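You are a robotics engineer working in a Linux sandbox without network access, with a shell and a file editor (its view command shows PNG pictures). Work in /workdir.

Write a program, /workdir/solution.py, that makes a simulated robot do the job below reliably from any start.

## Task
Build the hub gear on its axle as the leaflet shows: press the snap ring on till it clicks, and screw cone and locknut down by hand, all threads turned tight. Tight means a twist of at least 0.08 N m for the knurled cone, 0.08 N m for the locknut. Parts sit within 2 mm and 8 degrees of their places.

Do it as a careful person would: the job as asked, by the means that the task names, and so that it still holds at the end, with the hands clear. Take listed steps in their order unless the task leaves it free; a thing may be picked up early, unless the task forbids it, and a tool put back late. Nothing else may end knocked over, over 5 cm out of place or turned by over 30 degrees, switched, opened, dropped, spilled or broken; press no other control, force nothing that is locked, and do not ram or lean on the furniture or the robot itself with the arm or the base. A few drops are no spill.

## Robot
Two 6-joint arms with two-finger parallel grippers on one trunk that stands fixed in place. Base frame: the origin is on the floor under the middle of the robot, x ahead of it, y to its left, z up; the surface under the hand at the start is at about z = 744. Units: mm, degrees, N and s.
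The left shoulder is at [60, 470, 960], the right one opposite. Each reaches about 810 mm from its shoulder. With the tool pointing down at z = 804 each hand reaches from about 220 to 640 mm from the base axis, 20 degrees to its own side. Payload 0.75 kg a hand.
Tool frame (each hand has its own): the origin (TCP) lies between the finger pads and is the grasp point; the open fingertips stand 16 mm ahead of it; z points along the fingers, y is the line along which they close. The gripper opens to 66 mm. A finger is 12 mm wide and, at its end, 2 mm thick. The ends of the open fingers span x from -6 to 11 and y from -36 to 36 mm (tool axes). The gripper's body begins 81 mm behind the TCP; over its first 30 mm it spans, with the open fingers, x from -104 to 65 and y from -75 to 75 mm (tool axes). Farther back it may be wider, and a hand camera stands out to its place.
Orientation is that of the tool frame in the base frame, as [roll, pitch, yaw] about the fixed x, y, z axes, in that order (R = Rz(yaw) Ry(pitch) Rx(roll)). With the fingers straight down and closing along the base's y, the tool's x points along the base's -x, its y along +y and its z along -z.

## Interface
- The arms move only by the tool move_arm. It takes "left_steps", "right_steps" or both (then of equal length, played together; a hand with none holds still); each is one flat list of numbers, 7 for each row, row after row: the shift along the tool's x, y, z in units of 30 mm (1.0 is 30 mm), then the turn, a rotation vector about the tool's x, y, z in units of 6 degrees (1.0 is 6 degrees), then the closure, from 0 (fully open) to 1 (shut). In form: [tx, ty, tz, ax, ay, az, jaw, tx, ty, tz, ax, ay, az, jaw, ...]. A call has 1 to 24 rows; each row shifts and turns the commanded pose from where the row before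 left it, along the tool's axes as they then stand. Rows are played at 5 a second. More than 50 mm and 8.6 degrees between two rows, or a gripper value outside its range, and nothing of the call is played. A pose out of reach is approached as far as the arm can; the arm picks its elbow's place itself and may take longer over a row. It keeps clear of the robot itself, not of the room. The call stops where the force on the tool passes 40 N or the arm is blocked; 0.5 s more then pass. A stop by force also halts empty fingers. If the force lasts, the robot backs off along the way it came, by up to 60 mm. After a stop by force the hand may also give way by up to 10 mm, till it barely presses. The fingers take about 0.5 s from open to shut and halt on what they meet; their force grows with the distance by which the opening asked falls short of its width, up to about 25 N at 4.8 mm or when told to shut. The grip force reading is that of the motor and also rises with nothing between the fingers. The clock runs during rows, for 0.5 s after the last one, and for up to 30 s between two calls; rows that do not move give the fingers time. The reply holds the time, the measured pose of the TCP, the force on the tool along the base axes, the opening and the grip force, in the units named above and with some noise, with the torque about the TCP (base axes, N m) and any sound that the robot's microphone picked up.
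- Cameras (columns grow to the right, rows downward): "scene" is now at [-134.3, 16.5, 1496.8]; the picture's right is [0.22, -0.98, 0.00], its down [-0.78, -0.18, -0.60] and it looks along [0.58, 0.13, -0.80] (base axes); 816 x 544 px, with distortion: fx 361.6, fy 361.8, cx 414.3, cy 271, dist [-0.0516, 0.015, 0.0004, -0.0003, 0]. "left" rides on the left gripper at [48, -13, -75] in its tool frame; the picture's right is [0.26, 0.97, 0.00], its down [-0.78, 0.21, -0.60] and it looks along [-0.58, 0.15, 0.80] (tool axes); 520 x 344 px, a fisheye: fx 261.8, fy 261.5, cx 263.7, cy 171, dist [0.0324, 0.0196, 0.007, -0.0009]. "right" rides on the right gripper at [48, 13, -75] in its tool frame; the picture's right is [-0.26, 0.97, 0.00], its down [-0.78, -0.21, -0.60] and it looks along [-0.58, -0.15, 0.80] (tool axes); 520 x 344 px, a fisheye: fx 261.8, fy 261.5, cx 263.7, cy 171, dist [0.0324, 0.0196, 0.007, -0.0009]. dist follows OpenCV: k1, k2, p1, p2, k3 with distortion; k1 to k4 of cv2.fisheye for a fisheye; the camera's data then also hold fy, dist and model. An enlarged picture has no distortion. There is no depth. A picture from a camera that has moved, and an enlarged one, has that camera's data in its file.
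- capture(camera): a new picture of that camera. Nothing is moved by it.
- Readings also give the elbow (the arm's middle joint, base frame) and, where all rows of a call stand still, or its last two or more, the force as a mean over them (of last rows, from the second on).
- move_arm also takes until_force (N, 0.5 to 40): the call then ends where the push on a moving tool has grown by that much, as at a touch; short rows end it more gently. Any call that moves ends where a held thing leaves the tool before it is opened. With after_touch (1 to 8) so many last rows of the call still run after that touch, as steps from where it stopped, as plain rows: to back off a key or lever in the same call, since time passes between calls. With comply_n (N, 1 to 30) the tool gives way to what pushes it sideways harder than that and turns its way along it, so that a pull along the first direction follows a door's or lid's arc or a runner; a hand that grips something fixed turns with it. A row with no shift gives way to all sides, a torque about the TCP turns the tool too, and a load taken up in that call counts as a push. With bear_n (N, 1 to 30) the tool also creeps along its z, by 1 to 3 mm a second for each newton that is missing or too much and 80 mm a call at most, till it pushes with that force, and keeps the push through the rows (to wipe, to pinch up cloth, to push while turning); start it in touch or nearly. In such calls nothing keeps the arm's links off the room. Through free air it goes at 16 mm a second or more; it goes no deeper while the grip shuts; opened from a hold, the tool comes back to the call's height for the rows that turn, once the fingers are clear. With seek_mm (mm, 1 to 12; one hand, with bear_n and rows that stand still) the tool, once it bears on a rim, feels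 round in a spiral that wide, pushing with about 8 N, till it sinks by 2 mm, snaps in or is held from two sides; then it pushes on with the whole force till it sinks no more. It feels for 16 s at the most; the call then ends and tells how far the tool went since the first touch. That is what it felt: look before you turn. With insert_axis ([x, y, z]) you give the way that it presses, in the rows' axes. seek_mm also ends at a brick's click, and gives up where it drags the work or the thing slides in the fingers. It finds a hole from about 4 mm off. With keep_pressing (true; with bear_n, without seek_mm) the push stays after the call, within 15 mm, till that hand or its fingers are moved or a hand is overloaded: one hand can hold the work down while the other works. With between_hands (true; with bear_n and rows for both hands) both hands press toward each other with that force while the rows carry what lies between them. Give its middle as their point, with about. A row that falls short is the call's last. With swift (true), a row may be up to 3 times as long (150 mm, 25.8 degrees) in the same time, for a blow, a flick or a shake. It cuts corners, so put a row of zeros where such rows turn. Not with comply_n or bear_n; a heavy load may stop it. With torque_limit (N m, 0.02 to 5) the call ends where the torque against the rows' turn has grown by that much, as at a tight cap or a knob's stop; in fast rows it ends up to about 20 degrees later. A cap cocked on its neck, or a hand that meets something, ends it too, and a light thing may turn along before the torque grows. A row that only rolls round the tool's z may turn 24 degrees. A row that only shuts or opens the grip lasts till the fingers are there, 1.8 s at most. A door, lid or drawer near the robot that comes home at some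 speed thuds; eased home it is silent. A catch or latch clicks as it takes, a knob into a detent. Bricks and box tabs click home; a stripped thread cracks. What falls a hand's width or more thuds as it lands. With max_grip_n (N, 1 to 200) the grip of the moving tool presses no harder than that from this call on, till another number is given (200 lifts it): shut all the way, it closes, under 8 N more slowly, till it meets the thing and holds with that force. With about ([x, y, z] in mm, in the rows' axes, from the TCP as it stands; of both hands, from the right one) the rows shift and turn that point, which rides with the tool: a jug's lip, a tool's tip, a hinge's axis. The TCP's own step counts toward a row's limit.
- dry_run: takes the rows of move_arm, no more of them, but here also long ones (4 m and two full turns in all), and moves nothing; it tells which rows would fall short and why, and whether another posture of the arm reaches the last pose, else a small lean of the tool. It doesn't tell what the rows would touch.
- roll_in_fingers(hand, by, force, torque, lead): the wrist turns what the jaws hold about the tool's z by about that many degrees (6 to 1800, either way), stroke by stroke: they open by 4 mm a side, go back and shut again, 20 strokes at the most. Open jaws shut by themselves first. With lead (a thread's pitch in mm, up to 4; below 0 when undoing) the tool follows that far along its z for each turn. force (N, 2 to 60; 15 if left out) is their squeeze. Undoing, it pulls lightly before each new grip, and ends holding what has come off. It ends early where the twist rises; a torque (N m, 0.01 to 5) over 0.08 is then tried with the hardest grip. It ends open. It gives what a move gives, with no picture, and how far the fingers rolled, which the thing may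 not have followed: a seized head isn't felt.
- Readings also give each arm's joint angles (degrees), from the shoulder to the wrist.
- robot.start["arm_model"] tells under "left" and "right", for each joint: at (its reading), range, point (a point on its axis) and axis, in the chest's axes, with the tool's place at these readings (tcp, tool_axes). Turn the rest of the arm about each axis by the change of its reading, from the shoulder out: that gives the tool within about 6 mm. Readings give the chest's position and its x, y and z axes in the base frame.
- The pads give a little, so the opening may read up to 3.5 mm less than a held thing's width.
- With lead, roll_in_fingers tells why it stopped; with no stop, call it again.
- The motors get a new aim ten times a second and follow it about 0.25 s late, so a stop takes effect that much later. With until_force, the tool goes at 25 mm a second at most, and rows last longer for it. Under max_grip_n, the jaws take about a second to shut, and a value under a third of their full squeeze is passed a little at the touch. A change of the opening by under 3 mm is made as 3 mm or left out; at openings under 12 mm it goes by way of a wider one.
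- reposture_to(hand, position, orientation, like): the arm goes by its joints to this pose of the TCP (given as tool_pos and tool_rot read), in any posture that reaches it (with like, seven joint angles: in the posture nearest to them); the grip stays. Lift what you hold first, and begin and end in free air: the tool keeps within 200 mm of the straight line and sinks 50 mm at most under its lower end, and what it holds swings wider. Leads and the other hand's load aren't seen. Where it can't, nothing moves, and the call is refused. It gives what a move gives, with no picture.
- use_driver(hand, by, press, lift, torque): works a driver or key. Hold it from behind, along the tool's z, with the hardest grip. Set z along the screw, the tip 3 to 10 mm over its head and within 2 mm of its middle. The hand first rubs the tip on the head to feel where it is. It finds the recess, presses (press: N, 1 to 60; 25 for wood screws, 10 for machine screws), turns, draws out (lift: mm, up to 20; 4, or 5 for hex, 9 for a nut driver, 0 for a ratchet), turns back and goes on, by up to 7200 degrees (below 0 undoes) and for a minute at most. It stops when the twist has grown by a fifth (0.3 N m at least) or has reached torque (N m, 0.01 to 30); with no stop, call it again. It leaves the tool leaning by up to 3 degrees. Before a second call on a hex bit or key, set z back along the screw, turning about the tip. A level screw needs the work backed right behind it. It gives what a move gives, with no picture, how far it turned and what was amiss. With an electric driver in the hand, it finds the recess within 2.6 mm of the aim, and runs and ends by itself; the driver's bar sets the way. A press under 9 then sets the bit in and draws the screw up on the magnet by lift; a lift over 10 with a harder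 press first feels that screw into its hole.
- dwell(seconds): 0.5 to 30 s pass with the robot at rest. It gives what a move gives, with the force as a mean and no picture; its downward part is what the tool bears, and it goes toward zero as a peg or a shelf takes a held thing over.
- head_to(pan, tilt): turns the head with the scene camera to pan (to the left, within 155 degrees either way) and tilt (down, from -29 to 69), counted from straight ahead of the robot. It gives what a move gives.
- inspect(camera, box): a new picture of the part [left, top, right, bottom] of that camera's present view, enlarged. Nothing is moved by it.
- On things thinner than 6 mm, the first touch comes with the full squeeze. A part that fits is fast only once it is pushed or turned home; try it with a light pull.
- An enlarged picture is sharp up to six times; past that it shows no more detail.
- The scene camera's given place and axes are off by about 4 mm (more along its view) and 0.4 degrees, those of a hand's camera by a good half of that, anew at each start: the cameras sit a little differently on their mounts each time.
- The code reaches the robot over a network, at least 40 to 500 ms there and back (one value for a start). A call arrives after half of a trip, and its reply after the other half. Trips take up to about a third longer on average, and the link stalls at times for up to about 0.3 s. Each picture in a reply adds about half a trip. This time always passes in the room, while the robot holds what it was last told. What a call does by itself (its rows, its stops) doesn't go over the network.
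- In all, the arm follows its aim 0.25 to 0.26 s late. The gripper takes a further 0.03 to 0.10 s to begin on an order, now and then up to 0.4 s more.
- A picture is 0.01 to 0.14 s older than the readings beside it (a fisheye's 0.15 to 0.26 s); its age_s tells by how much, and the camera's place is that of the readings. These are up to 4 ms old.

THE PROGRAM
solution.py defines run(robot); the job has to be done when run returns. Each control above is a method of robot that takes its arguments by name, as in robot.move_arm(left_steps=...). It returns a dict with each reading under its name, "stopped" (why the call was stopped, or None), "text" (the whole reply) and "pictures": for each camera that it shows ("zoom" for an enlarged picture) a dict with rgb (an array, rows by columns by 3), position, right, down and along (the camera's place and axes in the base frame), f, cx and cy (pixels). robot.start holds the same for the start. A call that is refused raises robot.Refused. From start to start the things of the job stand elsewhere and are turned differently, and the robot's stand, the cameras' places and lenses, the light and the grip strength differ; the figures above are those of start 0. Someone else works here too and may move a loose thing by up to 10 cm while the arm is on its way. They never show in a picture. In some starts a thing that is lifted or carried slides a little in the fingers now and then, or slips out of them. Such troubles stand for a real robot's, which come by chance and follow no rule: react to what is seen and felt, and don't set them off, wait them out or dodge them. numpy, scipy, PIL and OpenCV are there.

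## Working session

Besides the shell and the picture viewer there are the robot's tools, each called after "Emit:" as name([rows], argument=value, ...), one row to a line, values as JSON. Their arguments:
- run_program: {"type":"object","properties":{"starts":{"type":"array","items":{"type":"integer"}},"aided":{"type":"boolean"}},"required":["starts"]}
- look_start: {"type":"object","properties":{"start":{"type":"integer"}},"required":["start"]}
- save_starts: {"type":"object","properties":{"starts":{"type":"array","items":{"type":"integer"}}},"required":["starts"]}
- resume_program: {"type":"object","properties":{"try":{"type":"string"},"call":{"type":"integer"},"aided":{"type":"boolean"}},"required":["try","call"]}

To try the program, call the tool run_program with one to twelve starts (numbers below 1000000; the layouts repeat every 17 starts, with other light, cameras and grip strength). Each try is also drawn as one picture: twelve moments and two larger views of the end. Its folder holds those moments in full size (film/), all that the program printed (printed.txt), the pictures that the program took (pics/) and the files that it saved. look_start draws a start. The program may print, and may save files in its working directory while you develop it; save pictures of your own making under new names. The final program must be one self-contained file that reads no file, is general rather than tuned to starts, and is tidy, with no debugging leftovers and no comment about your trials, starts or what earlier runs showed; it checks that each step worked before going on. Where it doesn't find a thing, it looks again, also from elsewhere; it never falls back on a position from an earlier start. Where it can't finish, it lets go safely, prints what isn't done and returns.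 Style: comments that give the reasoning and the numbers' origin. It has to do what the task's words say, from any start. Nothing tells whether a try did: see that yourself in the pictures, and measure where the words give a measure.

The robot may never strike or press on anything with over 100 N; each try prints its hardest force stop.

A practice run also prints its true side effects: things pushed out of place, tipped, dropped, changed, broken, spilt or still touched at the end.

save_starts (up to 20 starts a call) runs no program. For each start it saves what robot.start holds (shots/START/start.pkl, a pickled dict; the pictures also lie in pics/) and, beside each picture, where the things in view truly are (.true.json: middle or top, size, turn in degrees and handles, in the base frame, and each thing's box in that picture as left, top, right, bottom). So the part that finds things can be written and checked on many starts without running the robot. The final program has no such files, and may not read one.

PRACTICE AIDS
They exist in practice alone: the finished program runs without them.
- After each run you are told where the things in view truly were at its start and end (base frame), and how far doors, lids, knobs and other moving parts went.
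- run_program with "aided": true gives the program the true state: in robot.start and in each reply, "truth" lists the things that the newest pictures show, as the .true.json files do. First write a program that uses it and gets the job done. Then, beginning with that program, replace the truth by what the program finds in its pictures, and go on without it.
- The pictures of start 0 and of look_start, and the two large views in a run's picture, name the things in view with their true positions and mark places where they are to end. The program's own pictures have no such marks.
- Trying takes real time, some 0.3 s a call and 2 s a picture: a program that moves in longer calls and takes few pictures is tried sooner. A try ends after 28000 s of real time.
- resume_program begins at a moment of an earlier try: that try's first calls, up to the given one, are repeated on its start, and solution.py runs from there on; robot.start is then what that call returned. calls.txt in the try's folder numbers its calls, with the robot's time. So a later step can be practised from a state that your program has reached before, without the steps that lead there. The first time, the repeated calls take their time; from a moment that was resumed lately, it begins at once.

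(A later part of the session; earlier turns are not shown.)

```bash
cd /workdir; ls; ls src dev runs; cat src/10_math.py src/20_vision.py
```

```text
dev
m0.png
m1.png
pics
runs
shots
solution.py
src
start0
dev:
__pycache__
a1.py
a2.py
a3.py
a4.py
a5.py
a6.py
a7.py
a8.py
ba.py
basefits.pkl
basefits2.pkl
build.py
core.py
dbg.py
kin.py
mont.py
pio.py
plot.py
x1.py
x2.py
x3.py

runs:
002_start0
003_start0
004_start0
005_start0
006_start0
006_start1
006_start3
007_start0
008_start0
008_start1
008_start3
008_start4
009_start0
010_start0
011_start0
012_start0
013_start0

src:
10_math.py
20_vision.py
30_shapes.py
40_arm.py
50_calibration.py
import math

import cv2
import numpy as np
from scipy.optimize import least_squares
from scipy.spatial import ConvexHull
from scipy.spatial.transform import Rotation

# ---------------------------------------------------------------------------------------------
# Frames. Lengths are in mm, angles in degrees; a pose is a 4 x 4 matrix.
# ---------------------------------------------------------------------------------------------

DEG = math.pi / 180
UP = np.array([0.0, 0.0, 1.0])


def rot(vector):
    return cv2.Rodrigues(np.asarray(vector, float) * DEG)[0]


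def rotvec(matrix):
    return Rotation.from_matrix(matrix).as_rotvec() / DEG


def rot_y(angle):
    return rot([0, angle, 0])


def rot_z(angle):
    return rot([0, 0, angle])


def pose(position=(0, 0, 0), rotation=None):
    T = np.eye(4)
    T[:3, 3] = position
    if rotation is not None:
        T[:3, :3] = rotation
    return T


def inverse(T):
    return pose(-T[:3, :3].T @ T[:3, 3], T[:3, :3].T)


def apply(T, points):
    return np.asarray(points, float) @ T[:3, :3].T + T[:3, 3]


def shifted(T, shift):
    return pose(T[:3, 3] + shift, T[:3, :3])


def turned(T, vector, about):
    """T turned by a rotation vector (base axes) about a point."""
    R = rot(vector)
    return pose(about + R @ (T[:3, 3] - about), R @ T[:3, :3])


def unit(v):
    return v / (np.linalg.norm(v, axis=-1, keepdims=True) + 1e-12)


def norm(v):
    return float(np.linalg.norm(v))


def wrap(angle, period=360.0):
    return (angle + period / 2) % period - period / 2


def heading(v):
    return math.atan2(v[1], v[0]) / DEG


def polar(radius, angle, z=0.0):
    return np.array([radius * math.cos(angle * DEG), radius * math.sin(angle * DEG), z])


def lean_of(T):
    return math.acos(np.clip(T[2, 2], -1, 1)) / DEG


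def yaw_of(T):
    return math.atan2(T[1, 0] - T[0, 1], T[0, 0] + T[1, 1]) / DEG


# ---------------------------------------------------------------------------------------------
# Seeing. Each thing is a wire model; its pose is found by laying the wires on the picture's
# edges. This needs no colour thresholds, so the light and the cameras' colour casts matter little.
# ---------------------------------------------------------------------------------------------

class Shape:
    """Edges to look for, and the solids that can hide them, in the thing's own frame."""

    def __init__(self):
        self.points, self.tangents = np.zeros((0, 3)), np.zeros((0, 3))
        self.tags = np.zeros(0, int)
        self.barrels, self.tubes, self.blocks = [], [], []

    def _edge(self, points, tangents, tag):
        self.points = np.vstack([self.points, points])
        self.tangents = np.vstack([self.tangents, unit(tangents)])
        self.tags = np.append(self.tags, np.full(len(points), tag))
        return self

    def circle(self, radius, z, at=(0, 0), tag=0, span=(0, 360), step=1.0):
        count = max(6, int(np.clip(2 * math.pi * radius / step, 28, 120) * (span[1] - span[0]) / 360))
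        a = (span[0] + (np.arange(count) + 0.5) / count * (span[1] - span[0])) * DEG
        c, s = np.cos(a), np.sin(a)
        return self._edge(np.stack([at[0] + radius * c, at[1] + radius * s, 0 * a + z], 1),
                          np.stack([-s, c, 0 * a], 1), tag)

    def line(self, a, b, tag=0, step=1.0):
        a, b = np.asarray(a, float), np.asarray(b, float)
        count = max(1, int(round(norm(b - a) / step)))
        t = (np.arange(count)[:, None] + 0.5) / count
        return self._edge(a + t * (b - a), np.tile(b - a, (count, 1)), tag)

    def outline(self, corners, z, tag=0, step=1.0):
        for a, b in zip(corners, np.roll(corners, -1, 0)):
            self.line([a[0], a[1], z], [b[0], b[1], z], tag, step)
        return self

    def barrel(self, radius, z0, z1, at=(0, 0), tag=0):
        """A cylinder's two side contours, which depend on where it is seen from."""
        self.barrels.append((radius, z0, z1, np.asarray(at, float), tag))
        return self

    def tube(self, inner, outer, z0, z1, at=(0, 0)):
        self.tubes.append((inner, outer, z0, z1, np.asarray(at, float)))
        return self

    def block(self, corners):
        """A convex solid, kept as its faces' planes."""
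        self.blocks.append(ConvexHull(np.asarray(corners, float)).equations)
        return self

    def prism(self, corners, z0, z1):
        return self.block([[x, y, z] for x, y in corners for z in (z0, z1)])

    def edges(self, eye):
        points, tangents, tags = [self.points], [self.tangents], [self.tags]
        for radius, z0, z1, at, tag in self.barrels:
            way = eye[:2] - at
            if norm(way) > 1.2 * radius:
                count = int(np.clip((z1 - z0) / 0.8, 3, 30))
                z = z0 + (np.arange(count) + 0.5) / count * (z1 - z0)
                for side in (-1, 1):
                    foot = polar(radius, heading(way) + side * math.acos(radius / norm(way)) / DEG)
                    points.append(foot + [at[0], at[1], 0] + z[:, None] * UP)
                    tangents.append(np.tile(UP, (count, 1)))
                    tags.append(np.full(count, tag))
        return np.vstack(points), np.vstack(tangents), np.concatenate(tags)

    def hides(self, points, eye, grow):
        """Which points lie behind one of the solids, these being grown by so many mm."""
        way = eye - points
        hidden = np.zeros(len(points), bool)
        rise = np.where(np.abs(way[:, 2]) < 1e-6, 1e-6, way[:, 2])
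        for inner, outer, z0, z1, at in self.tubes:
            ta, tb = (z0 - grow - points[:, 2]) / rise, (z1 + grow - points[:, 2]) / rise
            t0, t1 = np.maximum(np.minimum(ta, tb), 0), np.minimum(np.maximum(ta, tb), 1)
            p, w = points[:, :2] - at, way[:, :2]
            nearest = np.minimum(np.maximum(-(p * w).sum(1) / ((w * w).sum(1) + 1e-9), t0), t1)
            r0, r1, least = (np.linalg.norm(p + t[:, None] * w, axis=1) for t in (t0, t1, nearest))
            hidden |= (t0 < t1) & (least < outer + grow) & (np.maximum(r0, r1) > inner - grow - (inner == 0))
        for planes in self.blocks:
            out, rate = points @ planes[:, :3].T + planes[:, 3] - grow, way @ planes[:, :3].T
            t = -out / np.where(np.abs(rate) < 1e-9, 1e-9, rate)
            hidden |= np.where(rate < 0, t, 0).max(1).clip(0) < np.where(rate >= 0, t, 1).min(1).clip(None, 1)
        return hidden


class View:
    """An enlarged picture (it has no distortion) with the pose that its camera is taken to have."""

    def __init__(self, picture, camera=None):
        self.camera = camera_pose(picture) if camera is None else camera
        self.f, self.centre = picture["f"], np.array([picture["cx"], picture["cy"]])
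        self.rgb = np.asarray(picture["rgb"], np.float32)
        self.size = np.array(self.rgb.shape[1::-1])
        # The square root evens out the contrast of dark and of bright parts.
        self.image = cv2.GaussianBlur(16 * np.sqrt(self.rgb + 8), (0, 0), 0.8)
        self._fields = {}

    def project(self, points):
        p = (np.asarray(points, float) - self.camera[:3, 3]) @ self.camera[:3, :3]
        return self.f * p[..., :2] / np.maximum(p[..., 2:], 1.0) + self.centre

    def ray(self, pixel):
        return self.camera[:3, :3] @ np.append((np.asarray(pixel) - self.centre) / self.f, 1)

    def on_level(self, pixel, z):
        way = self.ray(pixel)
        return self.camera[:3, 3] + way * (z - self.camera[2, 3]) / way[2]

    def scale(self, point):
        """Pixels per mm at a point."""
        return self.f / max(1.0, (point - self.camera[:3, 3]) @ self.camera[:3, 2])

    def inside(self, pixels, margin=3):
        return ((pixels > margin) & (pixels < self.size - 1 - margin)).all(-1)

    def sample(self, pixels, image=None):
        pixels = np.asarray(pixels, np.float32)
        flat = pixels.reshape(len(pixels), -1, 2)
        got = cv2.remap(self.image if image is None else image, flat[..., 0], flat[..., 1],
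                        cv2.INTER_LINEAR, borderMode=cv2.BORDER_REPLICATE)
        return got.reshape(pixels.shape[:-1] + (-1,))

    def field(self, shrink):
        if shrink not in self._fields:
            small = cv2.resize(self.image, None, fx=1 / shrink, fy=1 / shrink, interpolation=cv2.INTER_AREA)
            self._fields[shrink] = edge_field(small)
        return self._fields[shrink]

    def visible(self, shape, T, others=(), tags=None):
        """The shape's edge points (base frame) that nothing hides, with their tangents."""
        eye = apply(inverse(T), self.camera[:3, 3])
        points, tangents, tag = shape.edges(eye)
        keep = ~shape.hides(points, eye, -0.08)
        if tags is not None:
            keep &= np.isin(tag, tags)
        points, tangents, tag = apply(T, points[keep]), tangents[keep] @ T[:3, :3].T, tag[keep]
        keep = (points - self.camera[:3, 3]) @ self.camera[:3, 2] > 10
        for other, place, grow in others:
            back = inverse(place)
            keep &= ~other.hides(apply(back, points), apply(back, self.camera[:3, 3]), grow)
        return points[keep], tangents[keep], tag[keep]

    def normals(self, points, tangents):
        pixels = self.project(points)
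        along = unit(self.project(points + 0.1 * tangents) - pixels)
        return pixels, np.stack([-along[:, 1], along[:, 0]], 1)


def camera_pose(picture):
    u, _, vt = np.linalg.svd(np.stack([picture[k] for k in ("right", "down", "along")], 1))
    return pose(picture["position"], u @ vt)


def edge_field(image, floor=2.5):
    """Each pixel's edge direction as a doubled angle, so that dark-to-light and light-to-dark
    count alike. Its length saturates, so a faint true edge counts about as much as a glaring one."""
    gx, gy = (cv2.Sobel(image, cv2.CV_32F, *d, scale=1 / 8) for d in ((1, 0), (0, 1)))
    xx, yy, xy = (gx * gx).mean(2), (gy * gy).mean(2), (gx * gy).mean(2)
    return np.dstack([xx - yy, 2 * xy]) / (xx + yy + floor ** 2)[..., None]


def doubled(normals):
    return np.stack([normals[:, 0] ** 2 - normals[:, 1] ** 2, 2 * normals[:, 0] * normals[:, 1]], 1)


def slide_scores(field, pixels, normals, reach):
    """How well the edges fit for every shift of up to so many pixels."""
    low = np.floor(pixels.min(0)).astype(int)
    cell = np.round(pixels - low).astype(int)
    pattern = np.zeros((cell[:, 1].max() + 1, cell[:, 0].max() + 1, 2), np.float32)
    np.add.at(pattern, (cell[:, 1], cell[:, 0]), doubled(normals) / len(pixels))
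    move = np.float32([[1, 0, reach - low[0]], [0, 1, reach - low[1]]])
    window = cv2.warpAffine(field, move, (pattern.shape[1] + 2 * reach, pattern.shape[0] + 2 * reach),
                            flags=cv2.INTER_NEAREST)
    return cv2.matchTemplate(window, pattern, cv2.TM_CCORR)


def slide(view, shape, guesses, reach_mm, others=(), tags=None, shrink=2):
    """The best of the guessed poses, each shifted across the line of sight to where it fits best."""
    best = (-1.0, guesses[0])
    for T in guesses:
        points, tangents, _ = view.visible(shape, T, others, tags)
        if len(points) < 8:
            continue
        middle = points.mean(0)
        scale = view.scale(middle)
        reach = int(reach_mm * scale / shrink) + 1
        pixels, normals = view.normals(points, tangents)
        keep = view.inside(pixels, -reach * shrink)
        if keep.sum() < 8:
            continue
        scores = slide_scores(view.field(shrink), (pixels[keep] + 0.5) / shrink - 0.5, normals[keep], reach)
        row, column = np.unravel_index(scores.argmax(), scores.shape)
        if scores[row, column] > best[0]:
            shift = view.camera[:3, :2] @ [column - reach, row - reach] * shrink / scale
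            best = (float(scores[row, column]), shifted(T, shift))
    return best


def nearest_edges(view, pixels, normals, reach):
    """Along each normal: the offset of the likeliest edge, and that edge's strength."""
    steps = np.arange(-math.ceil(reach) - 2, math.ceil(reach) + 2.1, 0.5)
    along = np.stack([normals[:, 1], -normals[:, 0]], 1)
    line = pixels[:, None] + steps[None, :, None] * normals[:, None]
    profile = sum(view.sample(line + k * along[:, None]) for k in (-1.5, 0, 1.5)) / 3
    slope = np.sqrt(((profile[:, 2:] - profile[:, :-2]) ** 2).mean(2))
    steps, mid = steps[2:-2], slope[:, 1:-1]
    peak = (mid >= slope[:, :-2]) & (mid > slope[:, 2:])
    merit = peak * mid / (mid + 6) * np.exp(-0.5 * (steps / (0.7 * reach)) ** 2)
    k, rows = merit.argmax(1), np.arange(len(pixels))
    a, b, c = slope[rows, k], slope[rows, k + 1], slope[rows, k + 2]
    offset = steps[k] + 0.25 * np.clip((a - c) / np.minimum(a - 2 * b + c, -1e-6), -1, 1)
    return offset, b * peak[rows, k]


class Fit:
    """A fitted pose, with the share of the edges that were found and the pose's covariance
    (shift of the thing's origin in mm, then turn about it in degrees; base axes)."""

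    def __init__(self, T, share=0.0, count=0, info=None, prior=None):
        self.T, self.share, self.count = T, share, count
        self.info = np.zeros((6, 6)) if info is None else info
        self.cov = np.eye(6) * 1e4 if prior is None else np.linalg.inv(self.info + prior)


def spread(shift, lean, yaw, height=None):
    """The information matrix of a guess with these standard deviations."""
    return np.diag(1 / np.array([shift, shift, shift if height is None else height, lean, lean, yaw]) ** 2)


def pose_step(T, start):
    return np.append(T[:3, 3] - start[:3, 3], rotvec(T[:3, :3] @ start[:3, :3].T))


def stepped(T, step):
    return pose(T[:3, 3] + step[:3], rot(step[3:]) @ T[:3, :3])


def refine(sights, shape, T, prior, expected=None, tags=None, reaches=(8, 5, 3, 3, 2, 2)):
    """Robust least squares of a shape's pose on the edges in one or more (view, hiders) pairs.
    The prior is the information matrix of the expected pose."""
    expected = T if expected is None else expected
    fit = Fit(T)
    for reach in reaches:
        rows, offsets, strengths = [], [], []
        for view, others in sights:
            points, tangents, _ = view.visible(shape, T, others, tags)
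            pixels, normals = view.normals(points, tangents)
            keep = view.inside(pixels)
            if keep.any():
                points, pixels, normals = points[keep], pixels[keep], normals[keep]
                offset, strength = nearest_edges(view, pixels, normals, reach)
                rate = np.stack([((view.project(points + 0.01 * e) - pixels) * normals).sum(1) / 0.01
                                 for e in np.eye(3)], 1)
                rows.append(np.hstack([rate, np.cross(points - T[:3, 3], rate) * DEG]))
                offsets.append(offset)
                strengths.append(strength)
        if sum(map(len, rows)) < 8:
            return Fit(T)
        J, offset, strength = np.vstack(rows), np.concatenate(offsets), np.concatenate(strengths)
        # Neighbouring points share their errors (bevels, glints), so one counts as 1.5 px.
        trust = strength ** 2 / (strength ** 2 + 2.5 ** 2) / 1.5 ** 2
        step = np.zeros(6)
        for _ in range(4):
            weight = trust * np.clip(1 - ((offset - J @ step) / (0.9 * reach)) ** 2, 0, 1) ** 2
            info = J.T @ (J * weight[:, None])
            step = np.linalg.solve(info + prior, J.T @ (weight * offset) - prior @ pose_step(T, expected))
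        T = stepped(T, step)
        found = (np.abs(offset - J @ step) < 1.0) & (strength > 1.5)
        fit = Fit(T, float(found.mean()), int(found.sum()), info, prior)
    return fit
```

```bash
cd /workdir; cat src/30_shapes.py src/40_arm.py
```

```text
# ---------------------------------------------------------------------------------------------
# The kit. Sizes were measured in calibrated close-ups. A part's frame has its origin in the
# middle of its underside and z along its axis.
# ---------------------------------------------------------------------------------------------

AXLE_TOP, AXLE_RADIUS, SUN_TOP = 116.0, 4.75, 54.4
PIN_CIRCLE = 16.9
PAWL = np.array([(7.47, -3.32), (7.47, -0.62), (-4.4, 3.22), (-7.38, 1.98), (-7.38, -2.06), (-5.44, -3.32)])
POCKET = np.array([(7.8, 13.77), (7.8, 17.0), (-4.5, 21.0), (-7.81, 19.58), (-7.81, 15.21), (-5.64, 13.77)])
POCKET_RADIUS = 17.45        # where the pawl's outline has equal play on all sides of the pocket
PLATE, SHAFT, END = 1, 2, 3  # tags: the base plate, the shaft with the sun, the axle's threaded end


def rectangle(a, b):
    return np.array([[a, b], [-a, b], [-a, -b], [a, -b]], float)


def teeth(count, root, tip, root_width, tip_width, phase=0.0):
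    corners = ((root, -root_width), (tip, -tip_width), (tip, tip_width), (root, root_width))
    return np.array([polar(r, phase + k * 360 / count + w / 2 / r / DEG)[:2]
                     for k in range(count) for r, w in corners])


def axle_shape():
    s = Shape().outline(rectangle(31.75, 31.75), 3.8, PLATE, 2).prism(rectangle(31.75, 31.75), 0, 3.8)
    s.outline(rectangle(13.9, 17.8), 24, PLATE, 2).prism(rectangle(13.9, 17.8), 0, 24)
    for corner in rectangle(25, 25):
        s.circle(3.96, 4.86, corner, PLATE)
    s.circle(13.05, 25.5, tag=PLATE).tube(0, 13.05, 24, 25.5)
    s.barrel(9.35, 27, 43, tag=SHAFT).tube(0, 9.35, 24, 44).tube(0, 8.5, 44, SUN_TOP)
    s.barrel(4.69, 57, 94, tag=SHAFT).tube(0, 4.69, 44, AXLE_TOP - 0.9)
    return s.circle(4.07, AXLE_TOP, tag=END, step=0.6).barrel(4.73, 97, 114, tag=END)


def cage_shape():
    s = Shape().circle(15.35, 5).circle(9.63, 5).circle(15.35, 1.46).circle(9.63, 1.46).tube(9.63, 15.35, 1.46, 5)
    for k in range(10):
        s.circle(2.27, 5, polar(12.5, 36 * k)[:2], tag=1)
    return s


def carrier_shape():
    s = Shape().circle(29, 10).circle(9.74, 10).circle(29, 0.5).barrel(29, 1, 9).tube(9.74, 29, 0.5, 10)
    for k in range(3):
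        s.circle(3.13, 10, polar(PIN_CIRCLE, 90 + 120 * k)[:2], step=0.5)
    return s


def pin_shape():
    return Shape().circle(2.1, 20).circle(3, 19).circle(3, 1).barrel(3, 1, 19).tube(0, 3, 1, 19).tube(0, 2.1, 0, 20)


def planet_shape():
    s = Shape().circle(3.79, 10, step=0.5).circle(3.17, 9.37).tube(3.17, 8.4, 0, 9.37).tube(3.79, 7.3, 0, 10)
    return s.outline(teeth(21, 7.38, 8.46, 1.66, 1.3), 10, tag=1, step=0.6).barrel(9.0, 1, 9, tag=1)


def gear_ring_shape():
    s = Shape().circle(29, 17).circle(29, 0.5).barrel(29, 1, 16).circle(24, 22).circle(24, 17)
    s.circle(11.3, 22).circle(11.3, 17).circle(5.92, 17).tube(5.92, 29, 0.5, 17).tube(11.3, 24, 10, 22)
    return s.outline(POCKET, 22, step=0.5).outline(-POCKET, 22, step=0.5)


def pawl_shape():
    s = Shape().outline(PAWL, 13, step=0.5).outline(PAWL, 0.9, step=0.8).prism(PAWL, 0.9, 13)
    for x, y in PAWL:
        s.line([x, y, 1], [x, y, 12.5])
    return s


def clutch_shape():
    s = Shape().circle(4.94, 12, step=0.6).circle(11, 0.86).barrel(11, 1, 8).tube(4.94, 11, 0.86, 8).tube(4.94, 7.5, 0, 12)
    for a in range(0, 360, 90):
        R = rot_z(a)
        s.circle(11, 12, span=(a - 15, a + 15), step=0.6).circle(7.5, 12, span=(a + 26, a + 64), step=0.6)
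        s.circle(11, 8.05, span=(a + 18, a + 72), step=0.6)
        s.prism([(R @ [x, y, 0])[:2] for x in (6, 10.5) for y in (-3.17, 3.17)], 1, 12)
        for y in (-3.17, 3.17):
            s.line(R @ [7, y, 12], R @ [10.5, y, 12], step=0.5).line(R @ [10.53, y, 12], R @ [10.53, y, 8.2], step=0.7)
    return s


def ball_ring_shape():
    s = Shape().circle(29, 15.8).circle(29, 0.5).barrel(29, 1, 15).circle(21, 18).circle(16.5, 18)
    return s.circle(16.1, 15).circle(9.55, 15).tube(9.55, 29, 0.5, 15).tube(16.5, 21, 10, 18)


def driver_shape():
    s = Shape().circle(4.92, 22, step=0.6).circle(21, 12).circle(21, 8).barrel(17.2, 12.5, 20.5)
    s.tube(4.9, 21, 8, 12).tube(4.9, 15, 0, 22).tube(4.9, 17.2, 12, 21)
    for a in (90, 210, 330):
        R = rot_z(a)
        s.circle(16.3, 22, span=(a + 13, a + 107)).circle(17.2, 21.1, span=(a + 13, a + 107))
        s.circle(17.2, 12, span=(a + 13, a + 107)).line(R @ [15.05, -3.25, 22], R @ [15.05, 3.25, 22], step=0.4)
        for y in (-3.25, 3.25):
            s.line(R @ [15.05, y, 22], R @ [15.95, y, 22], step=0.3).line(R @ [16.92, y, 21], R @ [16.92, y, 12.5], step=0.8)
    return s


def dust_ring_shape():
    return Shape().circle(27, 3).circle(17.34, 3).circle(27, 0).tube(17.34, 27, 0, 3)


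def sprocket_shape():
    s = Shape().tube(17.31, 22.36, 0, 3)
    for k in range(13):
        R, between = rot_z(180 + k * 360 / 13), rot_z(180 + (k + 0.5) * 360 / 13)
        s.line(R @ [28.8, -1.8, 3], R @ [28.8, 1.8, 3], step=0.8).line(between @ [22.36, -0.8, 3], between @ [22.36, 0.8, 3])
        s.prism([(R @ [x, side * y, 0])[:2] for x, y in ((22, 2.9), (28.8, 1.8)) for side in (-1, 1)], 0, 3)
        for side in (-1, 1):
            s.line(R @ [28.8, side * 1.8, 3], R @ [24.44, side * 2.5, 3], step=0.8)
    for a in (90, 210, 330):
        R = rot_z(a)
        s.circle(17.31, 3, span=(a + 10, a + 110)).line(R @ [15.24, -2.73, 3], R @ [15.24, 2.73, 3], step=0.3)
        for y in (-2.73, 2.73):
            s.line(R @ [15.24, y, 3], R @ [17, y, 3], step=0.3)
    return s


def snap_ring_shape():
    return Shape().circle(20.33, 1.25).circle(17.74, 1.25).tube(18.2, 19.9, 0.3, 2.2)


def cone_shape():
    s = Shape().circle(11.8, 8).circle(5.36, 8, step=0.6).circle(4.95, 7.56)
    return s.circle(12.1, 0.4).barrel(12.15, 1, 7).tube(4.95, 11.8, 0.4, 7.56).tube(5.36, 11.8, 0.4, 8)


def nut_shape():
    corners = np.array([polar(9.82, 60 * k)[:2] for k in range(6)])
    s = Shape().circle(5.73, 8, step=0.6).circle(4.95, 7.25).outline(corners, 0.4).tube(4.95, 8.5, 0.4, 7.25)
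    for k, (x, y) in enumerate(corners):
        R = rot_z(60 * k + 30)
        s.line([x, y, 1], [x, y, 7], step=0.7).line(R @ [8.5, -2.3, 8], R @ [8.5, 2.3, 8], step=0.5)
        s.circle(8.82, 8, span=(60 * k - 13, 60 * k + 13), step=0.6)
        s.prism([(R @ [u, v, 0])[:2] for u, v in ((6, 3.4), (6, -3.4), (8.5, 4.9), (8.5, -4.9))], 0.4, 7.3)
    return s


class Kind:
    """A kind of part. Its look repeats every `period` degrees about its axis (0: it is round)."""

    def __init__(self, name, shape, radius, height, period):
        self.name, self.shape, self.radius, self.height, self.period = name, shape, radius, height, period


AXLE = axle_shape()
CAGE = Kind("ball cage", cage_shape(), 15.4, 6, 36)
CARRIER = Kind("planet carrier", carrier_shape(), 29, 10, 120)
PIN = Kind("planet pin", pin_shape(), 3, 20, 0)
PLANET = Kind("planet gear", planet_shape(), 9.1, 10, 360 / 21)
GEAR_RING = Kind("gear ring", gear_ring_shape(), 29, 22, 180)
PAWL_KIND = Kind("pawl", pawl_shape(), 8.2, 13, 360)
CLUTCH = Kind("bronze clutch", clutch_shape(), 11, 12, 90)
BALL_RING = Kind("ball ring", ball_ring_shape(), 29, 18, 0)
DRIVER = Kind("sprocket driver", driver_shape(), 21, 22, 120)
DUST_RING = Kind("dust ring", dust_ring_shape(), 27, 3, 0)
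SPROCKET = Kind("three-lug sprocket", sprocket_shape(), 28.8, 3, 360)
SNAP_RING = Kind("snap ring", snap_ring_shape(), 20.3, 2.5, 0)
CONE = Kind("knurled cone", cone_shape(), 12.2, 8, 0)
NUT = Kind("locknut", nut_shape(), 9.8, 8, 60)
KINDS = (CAGE, CARRIER, PIN, PLANET, GEAR_RING, PAWL_KIND, CLUTCH, BALL_RING, DRIVER, DUST_RING, SPROCKET,
         SNAP_RING, CONE, NUT)

PADS = np.array([2.75, 0.0, 16.0])  # midway between the middles of the 10 mm wide fingertips (tool frame)


def fingers_shape(width):
    """Both fingers at this opening, with the edges that their own camera shows cleanly. They are
    toed in by 5.5 degrees, so they grip with their very ends."""
    s = Shape()
    inner = width / 2 - 0.43 + 0.3 * (66 - width) / 46
    for side in (-1, 1):
        end, middle, root = (np.array([[x, side * (inner + y), z] for x, y in corners]) for z, corners in (
            (16, ((-2.25, 0), (7.75, 0), (7.75, 1), (-2.25, 1))),
            (-30, ((-18.5, 4.4), (22.9, 4.4), (16.5, 22.4), (-18.5, 19.4))),
            (-50, ((-25, 6.4), (33, 6.4), (27, 28), (-25, 28)))))
        s.block(np.vstack([end, middle])).block(np.vstack([middle, root])).line(end[0], end[1], step=0.5)
        for k in (0, 2):
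            s.line(end[k], end[k] + 0.8 * (middle[k] - end[k]), step=0.7)
    return s


# ---------------------------------------------------------------------------------------------
# The arms. Link lengths and joint ranges are those of robot.start["arm_model"]. Joints are
# counted waist, shoulder, elbow, forearm roll, wrist pitch, wrist roll, as for the right arm.
# ---------------------------------------------------------------------------------------------

UPPER_ARM, FOREARM, HAND, CRANK = 305.85, 300.0, 199.8, 11.228
SHOULDERS = {"left": np.array([60.0, 470.0, 960.0]), "right": np.array([60.0, -470.0, 960.0])}
OPENING = 66.0
# By how much each joint trails its aim, whichever way it moves; refined while the arm works.
FRICTION = np.array([0.2, 0.75, 0.4, 0.1, 0.1, 0.2])


def forward(side, q):
    fore = rot_z(q[0]) @ rot_y(q[1] + q[2])
    wrist = SHOULDERS[side] + rot_z(q[0]) @ rot_y(q[1] + CRANK)[:, 2] * UPPER_ARM + fore[:, 2] * FOREARM
    R = fore @ rot_z(q[3]) @ rot_y(q[4]) @ rot_z(q[5])
    return pose(wrist + HAND * R[:, 2], R)


def joints(side, T):
    """The elbow-up joint angles for a tool pose, or None where it is out of reach."""
    wrist = T[:3, 3] - HAND * T[:3, 2] - SHOULDERS[side]
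    cosine = (wrist @ wrist - UPPER_ARM ** 2 - FOREARM ** 2) / (2 * UPPER_ARM * FOREARM)
    if abs(cosine) > 1:
        return None
    bend, waist = math.acos(cosine), heading(wrist)
    upper = (math.atan2(norm(wrist[:2]), wrist[2])
             - math.atan2(FOREARM * math.sin(bend), UPPER_ARM + FOREARM * cosine)) / DEG
    M = (rot_z(waist) @ rot_y(upper + bend / DEG)).T @ T[:3, :3]
    return np.array([waist, upper - CRANK, bend / DEG + CRANK, heading(M[:, 2]),
                     math.acos(np.clip(M[2, 2], -1, 1)) / DEG, heading([-M[2, 0], M[2, 1]])])


def loads(q):
    """The levers that gravity has on the shoulder, elbow and wrist pitch, each about 1 at most."""
    fore = rot_y(q[1] + q[2])
    hand = (fore @ rot_z(q[3]) @ rot_y(q[4]))
    wrist = hand[1, 1] * hand[0, 2] - hand[0, 1] * hand[1, 2]
    elbow = fore[0, 2] + 0.25 * hand[0, 2]
    return np.array([0, 0.6 * math.sin((q[1] + CRANK) * DEG) + 0.4 * elbow, elbow,
                     fore[1, 2] * hand[0, 2] - fore[0, 2] * hand[1, 2], wrist, 0])


def nominal_mount(side):
    """The hand camera's pose in the tool frame, as the robot gives it."""
    s = 1 if side == "left" else -1
    along = unit(np.array([-0.5760, 0.1527 * s, 0.8031]))
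    right = np.array([0.2562 * s, 0.9666, 0])
    right = unit(right - along * (along @ right))
    return pose([47.5, -12.5 * s, -75.1], np.stack([right, np.cross(along, right), along], 1))


def to_pixels(picture, points):
    """Where points, given in the camera's own axes, fall in its plain picture."""
    x, y, z = np.asarray(points, float).T
    k = picture["dist"]
    if picture.get("model") == "fisheye":
        t = np.arctan2(np.hypot(x, y), z)
        stretch = t * (1 + k[0] * t ** 2 + k[1] * t ** 4 + k[2] * t ** 6 + k[3] * t ** 8) / (np.hypot(x, y) + 1e-9)
    else:
        r2 = (x * x + y * y) / z ** 2
        stretch = (1 + k[0] * r2 + k[1] * r2 ** 2) / z
    return np.stack([picture["f"] * x * stretch + picture["cx"], picture["f"] * y * stretch + picture["cy"]], 1)


def box_around(picture, camera, points, margin):
    """The box of the plain picture that holds these points with a margin (mm), or None."""
    local = apply(inverse(camera), np.atleast_2d(points))
    if local[:, 2].min() < 15:
        return None
    pixels = to_pixels(picture, np.vstack([local + margin * np.array(d) for d in
                                           ((1, 0, 0), (-1, 0, 0), (0, 1, 0), (0, -1, 0))]))
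    size = np.array(picture["rgb"].shape[1::-1])
    low, high = np.clip(pixels.min(0), 0, size), np.clip(pixels.max(0), 0, size)
    return [int(round(v)) for v in (*low, *high)] if (high - low).min() > 10 else None


class Trouble(Exception):
    """A step did not work out."""


class Arm:
    """One arm. Its poses are true ones: the readings, corrected by the calibration. The joints are
    soft, so each aim is set ahead by the sag and the friction that the joint will trail by."""

    def __init__(self, robot, side):
        self.robot, self.side = robot, side
        self.lens = robot.start["pictures"][side]
        model = robot.start["arm_model"][side]
        start = pose(robot.start[side + "_tool_pos"], np.array(model["tool_axes"]).T)
        self.given_mount = inverse(start) @ camera_pose(self.lens)
        self.errors = np.zeros(15)  # joint offsets (6), flex under gravity (3), camera mount (6)
        self.trail = np.stack([np.zeros(6), FRICTION], 1)
        self.doubt = np.tile(np.diag([0.2, 0.1]) ** 2, (6, 1, 1))
        self.opening, self.drift = OPENING, np.zeros(3)
        self.read(robot.start)
        self.restart()

    def read(self, reply):
        self.reply = reply
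        R = Rotation.from_euler("xyz", reply[self.side + "_tool_rot"], degrees=True).as_matrix()
        q = joints(self.side, pose(reply[self.side + "_tool_pos"], R))
        self.q = self.q if q is None else q
        self.width = reply[self.side + "_gripper_width"]

    def bend(self, q, errors=None):
        errors = self.errors if errors is None else errors
        return errors[:6] + loads(q) * [0, errors[6], errors[7], errors[8], errors[8], 0]

    def mount(self, errors=None):
        errors = self.errors if errors is None else errors
        return self.given_mount @ pose(errors[9:12], rot(errors[12:15]))

    def true_pose(self, q, errors=None):
        return forward(self.side, q + self.bend(q, errors))

    @property
    def tool(self):
        return self.true_pose(self.q)

    @property
    def camera(self):
        return self.tool @ self.mount()

    def readings_for(self, T):
        q = joints(self.side, T)
        return None if q is None else q - self.bend(q - self.bend(q))

    def sag(self, q):
        return loads(q) * [0, 1.5, 0.5, 0.0, 0.0, 0] + self.trail[:, 0]

    def learn(self, before):
        """A Kalman step on the sag and the friction of each joint that has just moved freely. The
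        robot's own inverse kinematics scatters the joints by 0.05 to 0.2 degrees."""
        miss = self.q - self.want
        for j, scatter in enumerate((0.05, 0.12, 0.2, 0.12, 0.2, 0.15)):
            moved = (self.q[j] - before[j]) * self.way[j]
            if moved > 0.4:
                h = np.array([1.0, -self.way[j]])
                P = self.doubt[j] + np.diag([0.01 + 0.002 * min(moved, 20), 0.003]) ** 2
                gain = P @ h / (h @ P @ h + scatter ** 2)
                self.trail[j] += gain * np.clip(miss[j], -0.6, 0.6)
                self.doubt[j] = P - np.outer(gain, h @ P)

    def play(self, path, opening=None, rest=0, **options):
        """Run through a list of joint readings, one a row, then rest for so many rows."""
        self.opening = self.opening if opening is None else opening
        rows = []
        for q in path:
            # A waist that is to stay gets no lead, or it would creep on.
            self.way = np.where(np.abs(q - self.want) > 0.01, np.sign(q - self.want), self.way * [0, 1, 1, 1, 1, 1])
            self.want = q
            goal = forward(self.side, q - self.sag(q) + self.trail[:, 1] * self.way)
            whole = pose_step(goal, self.aim)
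            for left in range(int(max(norm(whole[:3]) / 49, norm(whole[3:]) / 8.4)) + 1, 0, -1):
                # The robot rounds each row to 0.1 mm and 0.01 degrees; so is it here, to keep count.
                step = pose_step(inverse(self.aim) @ goal, np.eye(4)) / left
                shift, turn = step[:3].round(1), step[3:].round(2)
                rows.append([*(shift / 30), *(turn / 6)])
                self.aim = self.aim @ pose(shift, rot(turn))
        rows += [[0.0] * 6] * rest
        closure = float(np.clip(1 - self.opening / OPENING, 0, 1))
        for k in range(0, len(rows), 24):
            steps = [float(v) for row in rows[k:k + 24] for v in (*row, closure)]
            self.read(self.robot.move_arm(**{self.side + "_steps": steps}, **options))
            if self.reply["stopped"]:
                print('STOPPED', self.reply["stopped"], self.reply["text"][:300])  #dbg
                self.restart()
                return False
        LOG.append(dict(side=self.side, q=self.q, aim=self.aim, way=self.way, want=self.want, trail=self.trail.copy(), reply=self.reply))  #dbg
        return True

    def restart(self):
        """After a move that the robot led itself, its aim is only roughly known."""
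        self.want, self.way, self.anchor = self.q, np.zeros(6), None
        self.aim = forward(self.side, self.q - self.sag(self.q))

    def line(self, goal, start, step=30.0):
        """Joint readings along a straight line, or None where a part of it is out of reach."""
        way = pose_step(goal, start)
        count = int(max(norm(way[:3]) / step, norm(way[3:]) / 6)) + 1
        path = [self.readings_for(stepped(start, way * (k + 1) / count)) for k in range(count)]
        return None if any(q is None for q in path) else path

    def go(self, path, opening=None, rest=1):
        """A long move through free air."""
        before, self.anchor, self.drift = self.q, None, np.zeros(3)
        done = self.play(path, opening, rest)
        if done:
            self.learn(before)
        return done

    def jump(self, T):
        """Go by the joints to a pose in free air. This also makes the aim exactly known again."""
        self.want, self.anchor = self.readings_for(T), None
        self.way = np.sign(self.want - self.q)
        self.aim = forward(self.side, self.want - self.sag(self.want) + self.trail[:, 1] * self.way)
        rpy = Rotation.from_matrix(self.aim[:3, :3]).as_euler("xyz", degrees=True)
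        self.read(self.robot.reposture_to(hand=self.side, position=self.aim[:3, 3].tolist(), orientation=rpy.tolist()))

    def nudge(self, goal, point, opening=None, rest=0, gain=(0.6, 0.6, 0.0)):
        """A fine step that brings a point of the tool to where it is in the goal pose; returns its miss.
        The big joints only go up and down a fixed line, as their friction makes each reversal
        coarse. The light wrist joints make the small sideways corrections."""
        target = apply(goal, point)
        if self.anchor is None or norm((apply(self.anchor, point) - target)[:2]) > 2 or \
                norm(pose_step(goal, self.anchor)[3:]) > 0.8:
            self.anchor = goal
        plumb = shifted(self.anchor, (target - apply(self.anchor, point) - self.drift) * UP)
        start = self.true_pose(self.want)
        path = self.line(plumb, start, 12.0)
        if path is None:
            raise Trouble("a pose is out of reach")
        here = apply(self.true_pose(path[-1]), point)
        rate = np.stack([apply(self.true_pose(path[-1] + 0.1 * np.eye(6)[j]), point) - here for j in (3, 4)], 1) / 0.1
        trim = np.zeros(6)
        trim[3:5] = np.linalg.solve(rate[:2].T @ rate[:2] + 0.05 * np.eye(2), rate[:2].T @ (target - here - self.drift)[:2])
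        if len(path) > 1:
            path = self.line(self.true_pose(path[-1] + trim), start, 12.0)
        else:
            path = [path[0] + trim]
        self.play(path, opening, rest)
        miss = apply(self.tool, point) - target
        self.drift = np.clip(self.drift + miss * gain, -4, 4)
        return miss

    def look(self, points, margin):
        """An enlarged picture of what lies around these points, or None if they are out of view."""
        box = box_around(self.lens, self.camera, points, margin)
        if box is None:
            return None
        picture = self.robot.inspect(camera=self.side, box=box)["pictures"]["zoom"]
        q = joints(self.side, camera_pose(picture) @ inverse(self.given_mount))
        self.q = self.q if q is None else q
        view = View(picture, self.camera)
        view.arm, view.q = self, self.q
        return view
```

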